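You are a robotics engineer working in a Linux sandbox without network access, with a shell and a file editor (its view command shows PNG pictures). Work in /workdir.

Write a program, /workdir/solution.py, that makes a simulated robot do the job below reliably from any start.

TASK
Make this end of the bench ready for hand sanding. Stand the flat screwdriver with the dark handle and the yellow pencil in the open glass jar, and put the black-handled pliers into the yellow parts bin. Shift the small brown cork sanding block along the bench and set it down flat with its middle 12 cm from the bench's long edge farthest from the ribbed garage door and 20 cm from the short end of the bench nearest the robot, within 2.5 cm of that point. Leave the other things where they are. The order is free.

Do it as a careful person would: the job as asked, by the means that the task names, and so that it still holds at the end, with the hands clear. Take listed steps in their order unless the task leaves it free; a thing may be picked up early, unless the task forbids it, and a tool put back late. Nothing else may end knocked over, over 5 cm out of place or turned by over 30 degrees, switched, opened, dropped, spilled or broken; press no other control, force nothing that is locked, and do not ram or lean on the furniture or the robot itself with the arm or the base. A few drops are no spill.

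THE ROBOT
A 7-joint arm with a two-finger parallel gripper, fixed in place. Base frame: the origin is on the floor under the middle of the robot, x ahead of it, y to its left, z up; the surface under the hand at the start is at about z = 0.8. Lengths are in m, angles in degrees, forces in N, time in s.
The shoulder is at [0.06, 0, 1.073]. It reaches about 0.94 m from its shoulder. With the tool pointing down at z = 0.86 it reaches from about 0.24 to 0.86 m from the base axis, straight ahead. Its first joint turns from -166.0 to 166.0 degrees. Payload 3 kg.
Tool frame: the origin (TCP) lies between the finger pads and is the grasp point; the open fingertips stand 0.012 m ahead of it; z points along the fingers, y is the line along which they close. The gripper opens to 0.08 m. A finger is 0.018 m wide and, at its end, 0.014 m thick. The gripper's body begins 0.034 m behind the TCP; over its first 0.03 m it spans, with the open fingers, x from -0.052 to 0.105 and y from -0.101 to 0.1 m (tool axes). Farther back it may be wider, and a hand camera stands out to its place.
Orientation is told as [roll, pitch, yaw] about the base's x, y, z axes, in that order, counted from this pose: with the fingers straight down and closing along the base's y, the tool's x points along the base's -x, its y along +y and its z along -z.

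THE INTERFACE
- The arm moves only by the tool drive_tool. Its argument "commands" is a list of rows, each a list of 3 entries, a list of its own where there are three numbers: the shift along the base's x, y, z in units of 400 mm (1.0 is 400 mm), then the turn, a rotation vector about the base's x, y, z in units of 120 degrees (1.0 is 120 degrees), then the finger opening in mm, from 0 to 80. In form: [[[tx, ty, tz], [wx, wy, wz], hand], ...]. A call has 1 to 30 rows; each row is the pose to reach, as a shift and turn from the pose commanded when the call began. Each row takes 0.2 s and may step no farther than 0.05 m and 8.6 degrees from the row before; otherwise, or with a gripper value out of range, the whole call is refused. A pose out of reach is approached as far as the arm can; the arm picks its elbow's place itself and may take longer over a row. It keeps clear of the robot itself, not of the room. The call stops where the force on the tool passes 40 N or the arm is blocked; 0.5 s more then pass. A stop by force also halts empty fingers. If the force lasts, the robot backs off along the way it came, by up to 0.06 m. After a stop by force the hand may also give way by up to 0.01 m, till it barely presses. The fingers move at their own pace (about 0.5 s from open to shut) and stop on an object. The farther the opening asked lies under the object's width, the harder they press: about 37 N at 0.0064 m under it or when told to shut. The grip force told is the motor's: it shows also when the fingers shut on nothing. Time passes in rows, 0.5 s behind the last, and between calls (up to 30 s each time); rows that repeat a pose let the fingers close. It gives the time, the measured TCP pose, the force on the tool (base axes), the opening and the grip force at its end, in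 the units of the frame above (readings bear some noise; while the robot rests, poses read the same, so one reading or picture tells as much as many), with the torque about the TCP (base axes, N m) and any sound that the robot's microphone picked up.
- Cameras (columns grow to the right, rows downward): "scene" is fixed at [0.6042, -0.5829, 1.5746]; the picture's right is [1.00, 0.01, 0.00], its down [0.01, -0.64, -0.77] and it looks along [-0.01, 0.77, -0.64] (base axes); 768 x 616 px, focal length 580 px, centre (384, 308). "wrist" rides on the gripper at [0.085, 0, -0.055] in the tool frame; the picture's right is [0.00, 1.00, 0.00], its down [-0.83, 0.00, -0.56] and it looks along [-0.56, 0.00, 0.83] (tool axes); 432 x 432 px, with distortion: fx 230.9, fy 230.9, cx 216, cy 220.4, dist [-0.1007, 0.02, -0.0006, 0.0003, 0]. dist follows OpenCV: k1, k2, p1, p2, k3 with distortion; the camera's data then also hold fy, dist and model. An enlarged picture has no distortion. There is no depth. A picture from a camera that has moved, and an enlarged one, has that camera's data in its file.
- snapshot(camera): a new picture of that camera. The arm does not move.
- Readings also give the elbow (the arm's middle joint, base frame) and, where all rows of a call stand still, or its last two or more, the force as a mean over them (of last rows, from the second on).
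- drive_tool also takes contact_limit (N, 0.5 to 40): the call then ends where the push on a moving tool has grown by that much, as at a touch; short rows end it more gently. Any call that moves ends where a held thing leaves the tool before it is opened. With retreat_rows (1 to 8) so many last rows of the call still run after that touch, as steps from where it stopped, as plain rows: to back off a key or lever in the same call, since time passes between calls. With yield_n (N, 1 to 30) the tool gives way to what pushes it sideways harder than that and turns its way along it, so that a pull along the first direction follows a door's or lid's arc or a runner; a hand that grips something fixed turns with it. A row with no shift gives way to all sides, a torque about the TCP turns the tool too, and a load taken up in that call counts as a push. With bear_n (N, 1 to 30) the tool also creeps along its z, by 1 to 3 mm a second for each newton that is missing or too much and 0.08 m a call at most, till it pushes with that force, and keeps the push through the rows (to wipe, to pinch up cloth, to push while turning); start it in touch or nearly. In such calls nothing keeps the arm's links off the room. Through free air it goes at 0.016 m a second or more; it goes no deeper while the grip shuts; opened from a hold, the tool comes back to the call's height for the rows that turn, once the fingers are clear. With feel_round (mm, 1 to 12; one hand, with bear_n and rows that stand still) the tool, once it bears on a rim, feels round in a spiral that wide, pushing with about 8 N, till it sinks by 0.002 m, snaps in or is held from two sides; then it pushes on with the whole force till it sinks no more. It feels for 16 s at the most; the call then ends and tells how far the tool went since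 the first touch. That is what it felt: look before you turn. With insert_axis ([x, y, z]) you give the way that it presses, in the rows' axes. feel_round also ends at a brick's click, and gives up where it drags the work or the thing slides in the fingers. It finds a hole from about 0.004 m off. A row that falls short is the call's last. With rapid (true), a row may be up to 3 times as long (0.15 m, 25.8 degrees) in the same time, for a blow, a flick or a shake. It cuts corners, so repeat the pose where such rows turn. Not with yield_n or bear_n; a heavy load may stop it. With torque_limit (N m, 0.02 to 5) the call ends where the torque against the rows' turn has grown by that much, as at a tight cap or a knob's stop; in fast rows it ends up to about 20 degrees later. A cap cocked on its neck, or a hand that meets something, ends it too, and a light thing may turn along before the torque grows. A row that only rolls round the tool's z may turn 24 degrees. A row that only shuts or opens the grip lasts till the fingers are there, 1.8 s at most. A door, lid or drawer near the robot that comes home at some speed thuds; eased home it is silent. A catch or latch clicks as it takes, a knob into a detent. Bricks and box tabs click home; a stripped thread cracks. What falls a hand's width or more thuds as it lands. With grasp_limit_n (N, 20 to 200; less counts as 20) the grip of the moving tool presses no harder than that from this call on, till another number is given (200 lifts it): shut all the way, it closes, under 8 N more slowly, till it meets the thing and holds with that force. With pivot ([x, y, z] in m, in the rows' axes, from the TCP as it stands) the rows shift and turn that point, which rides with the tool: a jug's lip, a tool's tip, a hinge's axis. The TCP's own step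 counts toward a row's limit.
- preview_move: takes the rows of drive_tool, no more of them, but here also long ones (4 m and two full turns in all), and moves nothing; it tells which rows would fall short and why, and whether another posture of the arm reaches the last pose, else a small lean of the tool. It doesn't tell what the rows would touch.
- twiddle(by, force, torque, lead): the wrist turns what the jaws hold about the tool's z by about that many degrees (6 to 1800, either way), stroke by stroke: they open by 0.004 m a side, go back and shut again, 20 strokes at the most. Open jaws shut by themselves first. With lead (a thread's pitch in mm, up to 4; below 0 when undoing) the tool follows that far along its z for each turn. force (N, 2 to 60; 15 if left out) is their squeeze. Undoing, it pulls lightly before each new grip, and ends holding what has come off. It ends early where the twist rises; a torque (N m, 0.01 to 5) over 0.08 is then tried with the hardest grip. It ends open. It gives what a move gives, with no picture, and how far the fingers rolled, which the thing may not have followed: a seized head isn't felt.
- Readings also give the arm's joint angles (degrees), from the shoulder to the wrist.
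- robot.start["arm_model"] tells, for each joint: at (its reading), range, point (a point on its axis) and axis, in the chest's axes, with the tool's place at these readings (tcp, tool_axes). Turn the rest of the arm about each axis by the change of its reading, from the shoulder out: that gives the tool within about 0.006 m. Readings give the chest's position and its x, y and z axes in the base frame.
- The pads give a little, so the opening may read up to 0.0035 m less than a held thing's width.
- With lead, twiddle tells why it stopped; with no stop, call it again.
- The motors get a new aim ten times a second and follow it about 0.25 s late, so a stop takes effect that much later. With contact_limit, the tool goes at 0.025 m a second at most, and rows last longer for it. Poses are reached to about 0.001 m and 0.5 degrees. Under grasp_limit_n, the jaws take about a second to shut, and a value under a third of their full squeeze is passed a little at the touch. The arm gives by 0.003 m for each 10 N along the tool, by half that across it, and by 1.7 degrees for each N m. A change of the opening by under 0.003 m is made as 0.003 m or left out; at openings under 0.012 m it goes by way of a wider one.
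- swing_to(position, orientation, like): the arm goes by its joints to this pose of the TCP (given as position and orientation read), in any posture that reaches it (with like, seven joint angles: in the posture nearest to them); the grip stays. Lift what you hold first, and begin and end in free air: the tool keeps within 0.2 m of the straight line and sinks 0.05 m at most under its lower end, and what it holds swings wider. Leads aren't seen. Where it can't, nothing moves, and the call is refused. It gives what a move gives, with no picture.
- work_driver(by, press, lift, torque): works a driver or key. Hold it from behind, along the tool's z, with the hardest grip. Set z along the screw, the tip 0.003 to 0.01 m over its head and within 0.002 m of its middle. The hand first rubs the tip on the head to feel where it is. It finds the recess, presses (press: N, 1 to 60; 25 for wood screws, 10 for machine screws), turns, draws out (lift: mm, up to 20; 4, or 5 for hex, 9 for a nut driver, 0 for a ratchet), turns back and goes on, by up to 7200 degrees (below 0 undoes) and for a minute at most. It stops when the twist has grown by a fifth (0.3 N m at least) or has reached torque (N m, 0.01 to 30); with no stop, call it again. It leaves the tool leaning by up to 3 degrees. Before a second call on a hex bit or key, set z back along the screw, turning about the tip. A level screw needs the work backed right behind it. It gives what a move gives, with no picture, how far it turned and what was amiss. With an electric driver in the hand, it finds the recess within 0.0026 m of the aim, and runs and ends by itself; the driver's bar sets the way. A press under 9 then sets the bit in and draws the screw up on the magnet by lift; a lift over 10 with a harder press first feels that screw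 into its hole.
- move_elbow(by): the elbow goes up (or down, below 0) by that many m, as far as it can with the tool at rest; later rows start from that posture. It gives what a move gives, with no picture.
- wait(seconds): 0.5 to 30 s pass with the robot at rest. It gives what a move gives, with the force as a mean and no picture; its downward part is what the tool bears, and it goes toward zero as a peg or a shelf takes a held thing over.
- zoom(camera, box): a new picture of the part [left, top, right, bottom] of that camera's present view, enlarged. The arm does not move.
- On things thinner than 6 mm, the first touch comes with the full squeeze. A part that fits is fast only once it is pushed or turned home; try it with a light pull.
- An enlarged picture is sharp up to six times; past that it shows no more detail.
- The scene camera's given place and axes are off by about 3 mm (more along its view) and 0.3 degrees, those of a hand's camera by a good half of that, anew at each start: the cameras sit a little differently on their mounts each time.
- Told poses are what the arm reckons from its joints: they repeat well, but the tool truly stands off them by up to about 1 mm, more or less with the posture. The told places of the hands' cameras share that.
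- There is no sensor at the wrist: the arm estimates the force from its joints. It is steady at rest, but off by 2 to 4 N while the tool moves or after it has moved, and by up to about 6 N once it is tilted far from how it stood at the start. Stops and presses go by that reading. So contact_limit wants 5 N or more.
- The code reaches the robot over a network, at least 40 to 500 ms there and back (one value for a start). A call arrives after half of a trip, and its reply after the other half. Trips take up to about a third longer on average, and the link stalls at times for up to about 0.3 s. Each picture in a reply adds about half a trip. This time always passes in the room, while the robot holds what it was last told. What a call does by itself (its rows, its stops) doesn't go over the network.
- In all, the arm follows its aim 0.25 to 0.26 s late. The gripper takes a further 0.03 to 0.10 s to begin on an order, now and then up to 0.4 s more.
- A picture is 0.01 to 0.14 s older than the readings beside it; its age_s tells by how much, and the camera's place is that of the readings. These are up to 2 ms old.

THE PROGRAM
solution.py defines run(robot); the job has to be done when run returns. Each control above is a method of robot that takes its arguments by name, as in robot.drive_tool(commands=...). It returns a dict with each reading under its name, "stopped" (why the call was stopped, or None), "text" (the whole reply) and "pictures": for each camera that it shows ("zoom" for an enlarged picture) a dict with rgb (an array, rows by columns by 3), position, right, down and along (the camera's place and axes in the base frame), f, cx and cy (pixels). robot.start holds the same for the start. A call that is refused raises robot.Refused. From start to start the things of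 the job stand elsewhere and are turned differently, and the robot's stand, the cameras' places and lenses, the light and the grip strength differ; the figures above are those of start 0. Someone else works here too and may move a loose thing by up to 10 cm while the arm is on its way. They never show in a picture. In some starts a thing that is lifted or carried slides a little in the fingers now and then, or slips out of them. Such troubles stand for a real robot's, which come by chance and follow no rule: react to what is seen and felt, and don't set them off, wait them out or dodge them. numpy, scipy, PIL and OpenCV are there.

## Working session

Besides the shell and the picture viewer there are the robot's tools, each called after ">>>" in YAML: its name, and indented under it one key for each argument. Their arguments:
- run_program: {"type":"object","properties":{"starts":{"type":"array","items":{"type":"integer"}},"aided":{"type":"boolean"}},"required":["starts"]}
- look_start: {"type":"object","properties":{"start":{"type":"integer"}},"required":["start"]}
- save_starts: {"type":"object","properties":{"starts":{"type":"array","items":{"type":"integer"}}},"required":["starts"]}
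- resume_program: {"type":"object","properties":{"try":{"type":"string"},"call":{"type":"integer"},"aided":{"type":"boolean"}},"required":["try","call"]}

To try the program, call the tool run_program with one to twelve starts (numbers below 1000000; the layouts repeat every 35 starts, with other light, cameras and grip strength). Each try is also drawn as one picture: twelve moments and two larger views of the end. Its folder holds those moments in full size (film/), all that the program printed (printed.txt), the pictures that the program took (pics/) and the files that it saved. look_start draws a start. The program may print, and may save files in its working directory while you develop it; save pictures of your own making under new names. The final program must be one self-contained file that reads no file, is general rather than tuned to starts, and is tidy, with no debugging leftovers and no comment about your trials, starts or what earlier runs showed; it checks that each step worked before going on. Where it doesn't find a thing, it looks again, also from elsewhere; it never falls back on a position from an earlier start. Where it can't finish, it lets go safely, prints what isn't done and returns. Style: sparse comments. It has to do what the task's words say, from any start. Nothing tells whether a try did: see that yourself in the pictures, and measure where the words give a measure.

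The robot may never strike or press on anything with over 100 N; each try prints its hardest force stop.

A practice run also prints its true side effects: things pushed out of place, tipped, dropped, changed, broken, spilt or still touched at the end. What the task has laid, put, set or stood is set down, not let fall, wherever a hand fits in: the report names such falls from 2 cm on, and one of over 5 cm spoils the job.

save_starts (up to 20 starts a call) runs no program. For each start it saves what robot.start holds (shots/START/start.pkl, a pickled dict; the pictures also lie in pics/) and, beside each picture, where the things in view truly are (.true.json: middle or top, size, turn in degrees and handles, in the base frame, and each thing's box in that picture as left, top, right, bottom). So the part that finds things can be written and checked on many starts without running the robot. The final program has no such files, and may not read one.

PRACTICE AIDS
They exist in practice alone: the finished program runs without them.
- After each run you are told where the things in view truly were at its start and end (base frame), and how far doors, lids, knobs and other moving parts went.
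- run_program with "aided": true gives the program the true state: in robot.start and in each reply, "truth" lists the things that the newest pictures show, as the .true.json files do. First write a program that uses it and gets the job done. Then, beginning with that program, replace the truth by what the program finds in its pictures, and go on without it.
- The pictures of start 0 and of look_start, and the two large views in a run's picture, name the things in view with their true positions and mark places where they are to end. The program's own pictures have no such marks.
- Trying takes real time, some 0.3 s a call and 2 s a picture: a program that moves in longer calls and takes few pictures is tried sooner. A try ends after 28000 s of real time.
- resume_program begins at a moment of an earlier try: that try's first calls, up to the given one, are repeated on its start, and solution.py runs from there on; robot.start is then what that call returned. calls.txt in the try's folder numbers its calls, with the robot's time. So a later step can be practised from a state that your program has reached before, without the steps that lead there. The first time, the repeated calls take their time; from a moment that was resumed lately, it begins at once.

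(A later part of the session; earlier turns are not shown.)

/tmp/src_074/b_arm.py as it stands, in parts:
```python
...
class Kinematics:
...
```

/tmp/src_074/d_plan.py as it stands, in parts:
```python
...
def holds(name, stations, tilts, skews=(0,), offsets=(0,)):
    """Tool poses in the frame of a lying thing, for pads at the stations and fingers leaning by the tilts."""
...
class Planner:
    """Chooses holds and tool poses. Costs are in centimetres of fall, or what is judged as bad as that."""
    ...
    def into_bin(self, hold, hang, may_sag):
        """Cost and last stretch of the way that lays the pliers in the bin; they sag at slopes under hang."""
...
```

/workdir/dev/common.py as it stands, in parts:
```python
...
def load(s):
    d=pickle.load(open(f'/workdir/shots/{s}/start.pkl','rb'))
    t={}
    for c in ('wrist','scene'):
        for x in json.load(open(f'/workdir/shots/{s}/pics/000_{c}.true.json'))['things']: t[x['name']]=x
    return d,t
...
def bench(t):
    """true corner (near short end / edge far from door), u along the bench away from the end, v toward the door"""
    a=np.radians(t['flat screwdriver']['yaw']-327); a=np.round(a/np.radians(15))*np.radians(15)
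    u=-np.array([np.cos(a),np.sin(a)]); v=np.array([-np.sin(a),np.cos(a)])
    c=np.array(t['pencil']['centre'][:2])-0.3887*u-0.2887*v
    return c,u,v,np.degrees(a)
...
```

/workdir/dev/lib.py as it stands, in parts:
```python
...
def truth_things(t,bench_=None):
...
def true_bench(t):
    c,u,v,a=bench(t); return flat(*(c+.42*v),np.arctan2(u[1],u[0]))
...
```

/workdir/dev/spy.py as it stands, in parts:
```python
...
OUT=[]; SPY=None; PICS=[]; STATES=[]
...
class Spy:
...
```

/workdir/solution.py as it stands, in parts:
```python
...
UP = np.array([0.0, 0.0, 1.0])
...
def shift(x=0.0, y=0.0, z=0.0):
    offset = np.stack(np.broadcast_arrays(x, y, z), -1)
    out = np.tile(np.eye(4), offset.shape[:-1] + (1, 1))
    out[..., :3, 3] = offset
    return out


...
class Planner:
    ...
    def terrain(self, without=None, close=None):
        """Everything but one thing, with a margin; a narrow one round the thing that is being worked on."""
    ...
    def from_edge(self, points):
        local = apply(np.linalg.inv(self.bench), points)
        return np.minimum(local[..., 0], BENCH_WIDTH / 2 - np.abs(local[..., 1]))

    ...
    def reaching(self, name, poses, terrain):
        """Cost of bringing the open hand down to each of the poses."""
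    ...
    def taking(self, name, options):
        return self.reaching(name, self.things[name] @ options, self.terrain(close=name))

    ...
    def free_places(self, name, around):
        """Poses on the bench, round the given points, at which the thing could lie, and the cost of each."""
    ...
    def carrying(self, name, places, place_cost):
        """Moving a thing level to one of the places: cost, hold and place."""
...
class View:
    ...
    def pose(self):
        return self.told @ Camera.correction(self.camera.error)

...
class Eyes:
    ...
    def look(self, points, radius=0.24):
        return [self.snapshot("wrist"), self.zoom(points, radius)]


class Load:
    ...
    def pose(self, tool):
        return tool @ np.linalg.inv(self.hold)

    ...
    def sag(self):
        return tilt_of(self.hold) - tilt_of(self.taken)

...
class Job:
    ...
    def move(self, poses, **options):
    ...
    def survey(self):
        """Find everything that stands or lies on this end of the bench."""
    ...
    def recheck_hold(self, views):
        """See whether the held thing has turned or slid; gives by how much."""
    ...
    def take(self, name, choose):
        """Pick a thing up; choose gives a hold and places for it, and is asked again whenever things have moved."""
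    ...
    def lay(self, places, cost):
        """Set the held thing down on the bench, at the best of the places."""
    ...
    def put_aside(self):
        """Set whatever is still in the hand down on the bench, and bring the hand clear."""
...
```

>>> resume_program:
  try: "076_start246"
  call: 523
  aided: true

```text
start 246: the program ran to its end; ended at 1555 s after 188 calls; force stops 0; side effects: bench pliers was dropped, not set down; pliers was let fall 19 cm into its place; picture: runs/077_start246/film.png
truly, at the start (base frame, m): flat screwdriver middle [0.431, 0.464, 0.813], turned -33.0 degrees; brush jar middle [0.292, 0.645, 0.879], turned 103.0 degrees; pencil middle [0.391, 0.589, 0.804], turned 13.0 degrees; pliers middle [0.693, 0.365, 0.808], turned 159.0 degrees; parts bin middle [0.382, 0.846, 0.862], turned -83.0 degrees; sanding block middle [0.256, 0.486, 0.815], turned 0.0 degrees; bench top top [-0.44, 0.72, 0.8], turned 0.0 degrees
truly, at the end (base frame, m): flat screwdriver middle [0.293, 0.644, 0.903], turned -16.0 degrees; brush jar middle [0.292, 0.645, 0.879], turned 103.0 degrees; pencil middle [0.286, 0.64, 0.871], turned -166.0 degrees; pliers middle [0.338, 0.686, 0.817], turned -76.0 degrees; parts bin middle [0.38, 0.864, 0.862], turned -88.0 degrees; sanding block middle [0.578, 0.421, 0.815], turned -180.0 degrees; bench top top [-0.44, 0.72, 0.8], turned 0.0 degrees; long mitred rail middle [0.085, 0.613, 0.819], turned 88.0 degrees
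truly, parts that move: sheet sander switch slides from 0 (shut) to 10 (open) mm: 0 at the start, 0 to 0 on the way, 0 at the end; rear paper clamp turns from 0 (shut) to 70 (open) degrees: -0 at the start, -0 to -0 on the way, -0 at the end; front paper clamp turns from 0 (shut) to 70 (open) degrees: -0 at the start, -0 to -0 on the way, -0 at the end
pliers: cannot see the pliers in the bin
pliers: cannot see the pliers in the bin
pliers: cannot see the pliers in the bin
pliers: cannot see the pliers in the bin
pliers: cannot see the pliers in the bin
pliers: cannot see the pliers in the bin
pliers: cannot see the pliers in the bin
pliers: cannot see the pliers in the bin
Not done: the pliers.
```

```bash
cd /workdir/dev; cat > midhold.py <<'E'
import sys
from lib import *
part=int(sys.argv[1])
for s in range(part,35,2):
    st,t=load(s)[:2]; K=Kinematics(st); pl=Planner(K); pl.bench=true_bench(t); pl.things.update(truth_things(t,bench(t)))
    for n in('pencil','screwdriver'): pl.things.pop(n,None)
    o=[]
    for x in(-.066,-.05,-.04,-.025):
        H=holds('pliers',[x],[0,15,30,42]); r=[pl.into_bin(h,0,False) for h in H]; k=int(np.argmin([a[0] for a in r]))
        z=(r[k][1][-1]@np.linalg.inv(H[k]))[2,3]-.812 if np.isfinite(r[k][0]) else np.nan
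        o.append(f'{r[k][0]:5.1f} z{100*z:.1f} n{sum(np.isfinite(a[0]) for a in r)}')
    print(s,'r%.2f'%np.linalg.norm(pl.things['bin'][:2,3]-[.06,0]),' | '.join(o),flush=True)
E
(OMP_NUM_THREADS=1 timeout 570 python midhold.py 0 &  OMP_NUM_THREADS=1 timeout 570 python midhold.py 1; wait) | sort -n
```

```text
0 r0.89   8.0 z6.1 n6 |   7.9 z6.2 n5 |   8.1 z6.3 n3 |   8.7 z7.0 n1
1 r0.91   8.9 z6.8 n5 |   8.8 z6.8 n4 |   9.6 z7.5 n2 |  11.1 z7.5 n1
2 r0.82   7.0 z4.7 n8 |   7.0 z4.8 n6 |   7.6 z5.6 n4 |   8.5 z5.7 n4
3 r0.86   7.8 z5.4 n6 |   8.3 z6.2 n6 |   8.6 z6.3 n5 |   9.8 z7.0 n4
4 r0.75   5.4 z3.5 n8 |   5.9 z4.2 n6 |   6.4 z4.9 n5 |   8.0 z6.4 n4
5 r0.80   5.8 z3.5 n8 |   6.5 z4.8 n6 |   6.7 z4.9 n5 |   7.9 z6.4 n4
6 r0.88   7.4 z5.4 n6 |   7.9 z6.2 n5 |   7.9 z6.3 n4 |   8.5 z7.0 n2
7 r0.85   6.5 z4.7 n7 |   7.2 z5.5 n5 |   7.2 z5.6 n4 |   7.9 z6.4 n2
8 r0.68   5.4 z3.5 n8 |   5.9 z4.2 n6 |   6.4 z4.9 n6 |   7.9 z6.4 n4
9 r0.92  10.5 z7.4 n1 |  10.2 z7.4 n5 |  11.0 z7.5 n3 |  12.3 z7.5 n1
10 r0.88   8.1 z6.1 n7 |   8.0 z6.2 n6 |   8.7 z6.3 n4 |  10.3 z7.0 n3
11 r0.72   5.4 z3.5 n8 |   5.9 z4.2 n6 |   6.4 z4.9 n6 |   7.9 z6.4 n4
12 r0.83   6.5 z4.7 n8 |   7.2 z5.5 n6 |   7.4 z5.6 n5 |   8.5 z6.4 n4
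13 r0.86   6.6 z4.7 n8 |   7.2 z5.5 n6 |   7.8 z5.6 n4 |   8.1 z6.4 n2
14 r0.78   5.7 z3.5 n8 |   6.2 z4.2 n6 |   6.6 z4.9 n4 |   8.0 z6.4 n3
15 r0.84   6.6 z4.7 n7 |   7.3 z5.5 n5 |   7.4 z5.6 n4 |   8.4 z6.4 n4
16 r0.89   7.8 z5.4 n5 |   8.0 z6.2 n4 |   8.0 z6.3 n4 |   8.5 z7.0 n2
17 r0.81   5.6 z3.5 n8 |   6.4 z4.8 n6 |   6.7 z4.9 n5 |   7.9 z6.4 n4
18 r0.86   6.8 z4.7 n8 |   7.4 z5.5 n5 |   7.3 z5.6 n4 |   7.9 z6.4 n2
19 r0.78   5.6 z3.5 n8 |   6.2 z4.2 n6 |   6.5 z4.9 n4 |   8.2 z6.4 n2
20 r0.84   6.5 z4.7 n8 |   6.7 z4.8 n6 |   7.4 z5.6 n4 |   8.0 z6.4 n4
21 r0.85   7.7 z5.4 n6 |   8.3 z6.2 n6 |   8.9 z6.3 n5 |  10.1 z7.0 n4
22 r0.68   5.4 z3.5 n8 |   5.9 z4.2 n6 |   6.4 z4.9 n5 |   7.9 z6.4 n4
23 r0.79   5.7 z3.5 n7 |   6.3 z4.2 n6 |   6.6 z4.9 n5 |   7.9 z6.4 n3
24 r0.86   6.6 z4.7 n8 |   7.3 z5.5 n5 |   7.8 z5.6 n4 |   8.1 z6.4 n2
25 r0.90   8.1 z6.1 n6 |   8.1 z6.2 n5 |   8.4 z6.3 n4 |   9.6 z7.5 n1
26 r0.86   7.3 z5.4 n8 |   7.9 z6.2 n6 |   8.3 z5.6 n5 |   8.7 z6.4 n3
27 r0.89   8.2 z5.4 n5 |   8.2 z6.2 n5 |   8.0 z6.3 n4 |   8.5 z7.0 n2
28 r0.87   8.0 z5.4 n5 |   8.4 z6.8 n6 |   8.8 z5.6 n5 |   9.1 z7.5 n3
29 r0.74   5.4 z3.5 n8 |   5.9 z4.2 n6 |   6.4 z4.9 n5 |   7.9 z6.4 n4
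30 r0.39   5.4 z3.5 n8 |   5.9 z4.2 n6 |   6.4 z4.9 n6 |   7.9 z6.4 n4
31 r0.79   5.5 z3.5 n8 |   6.3 z4.2 n6 |   6.5 z4.9 n5 |   8.0 z6.4 n4
32 r0.84   6.9 z4.7 n8 |   7.5 z5.5 n6 |   8.0 z5.6 n5 |   8.5 z6.4 n4
33 r0.80   5.6 z3.5 n8 |   6.4 z4.8 n6 |   6.6 z4.9 n6 |   7.9 z6.4 n4
34 r0.84   6.9 z4.7 n8 |   7.6 z5.5 n6 |   8.0 z5.6 n5 |   8.5 z6.4 n4
```

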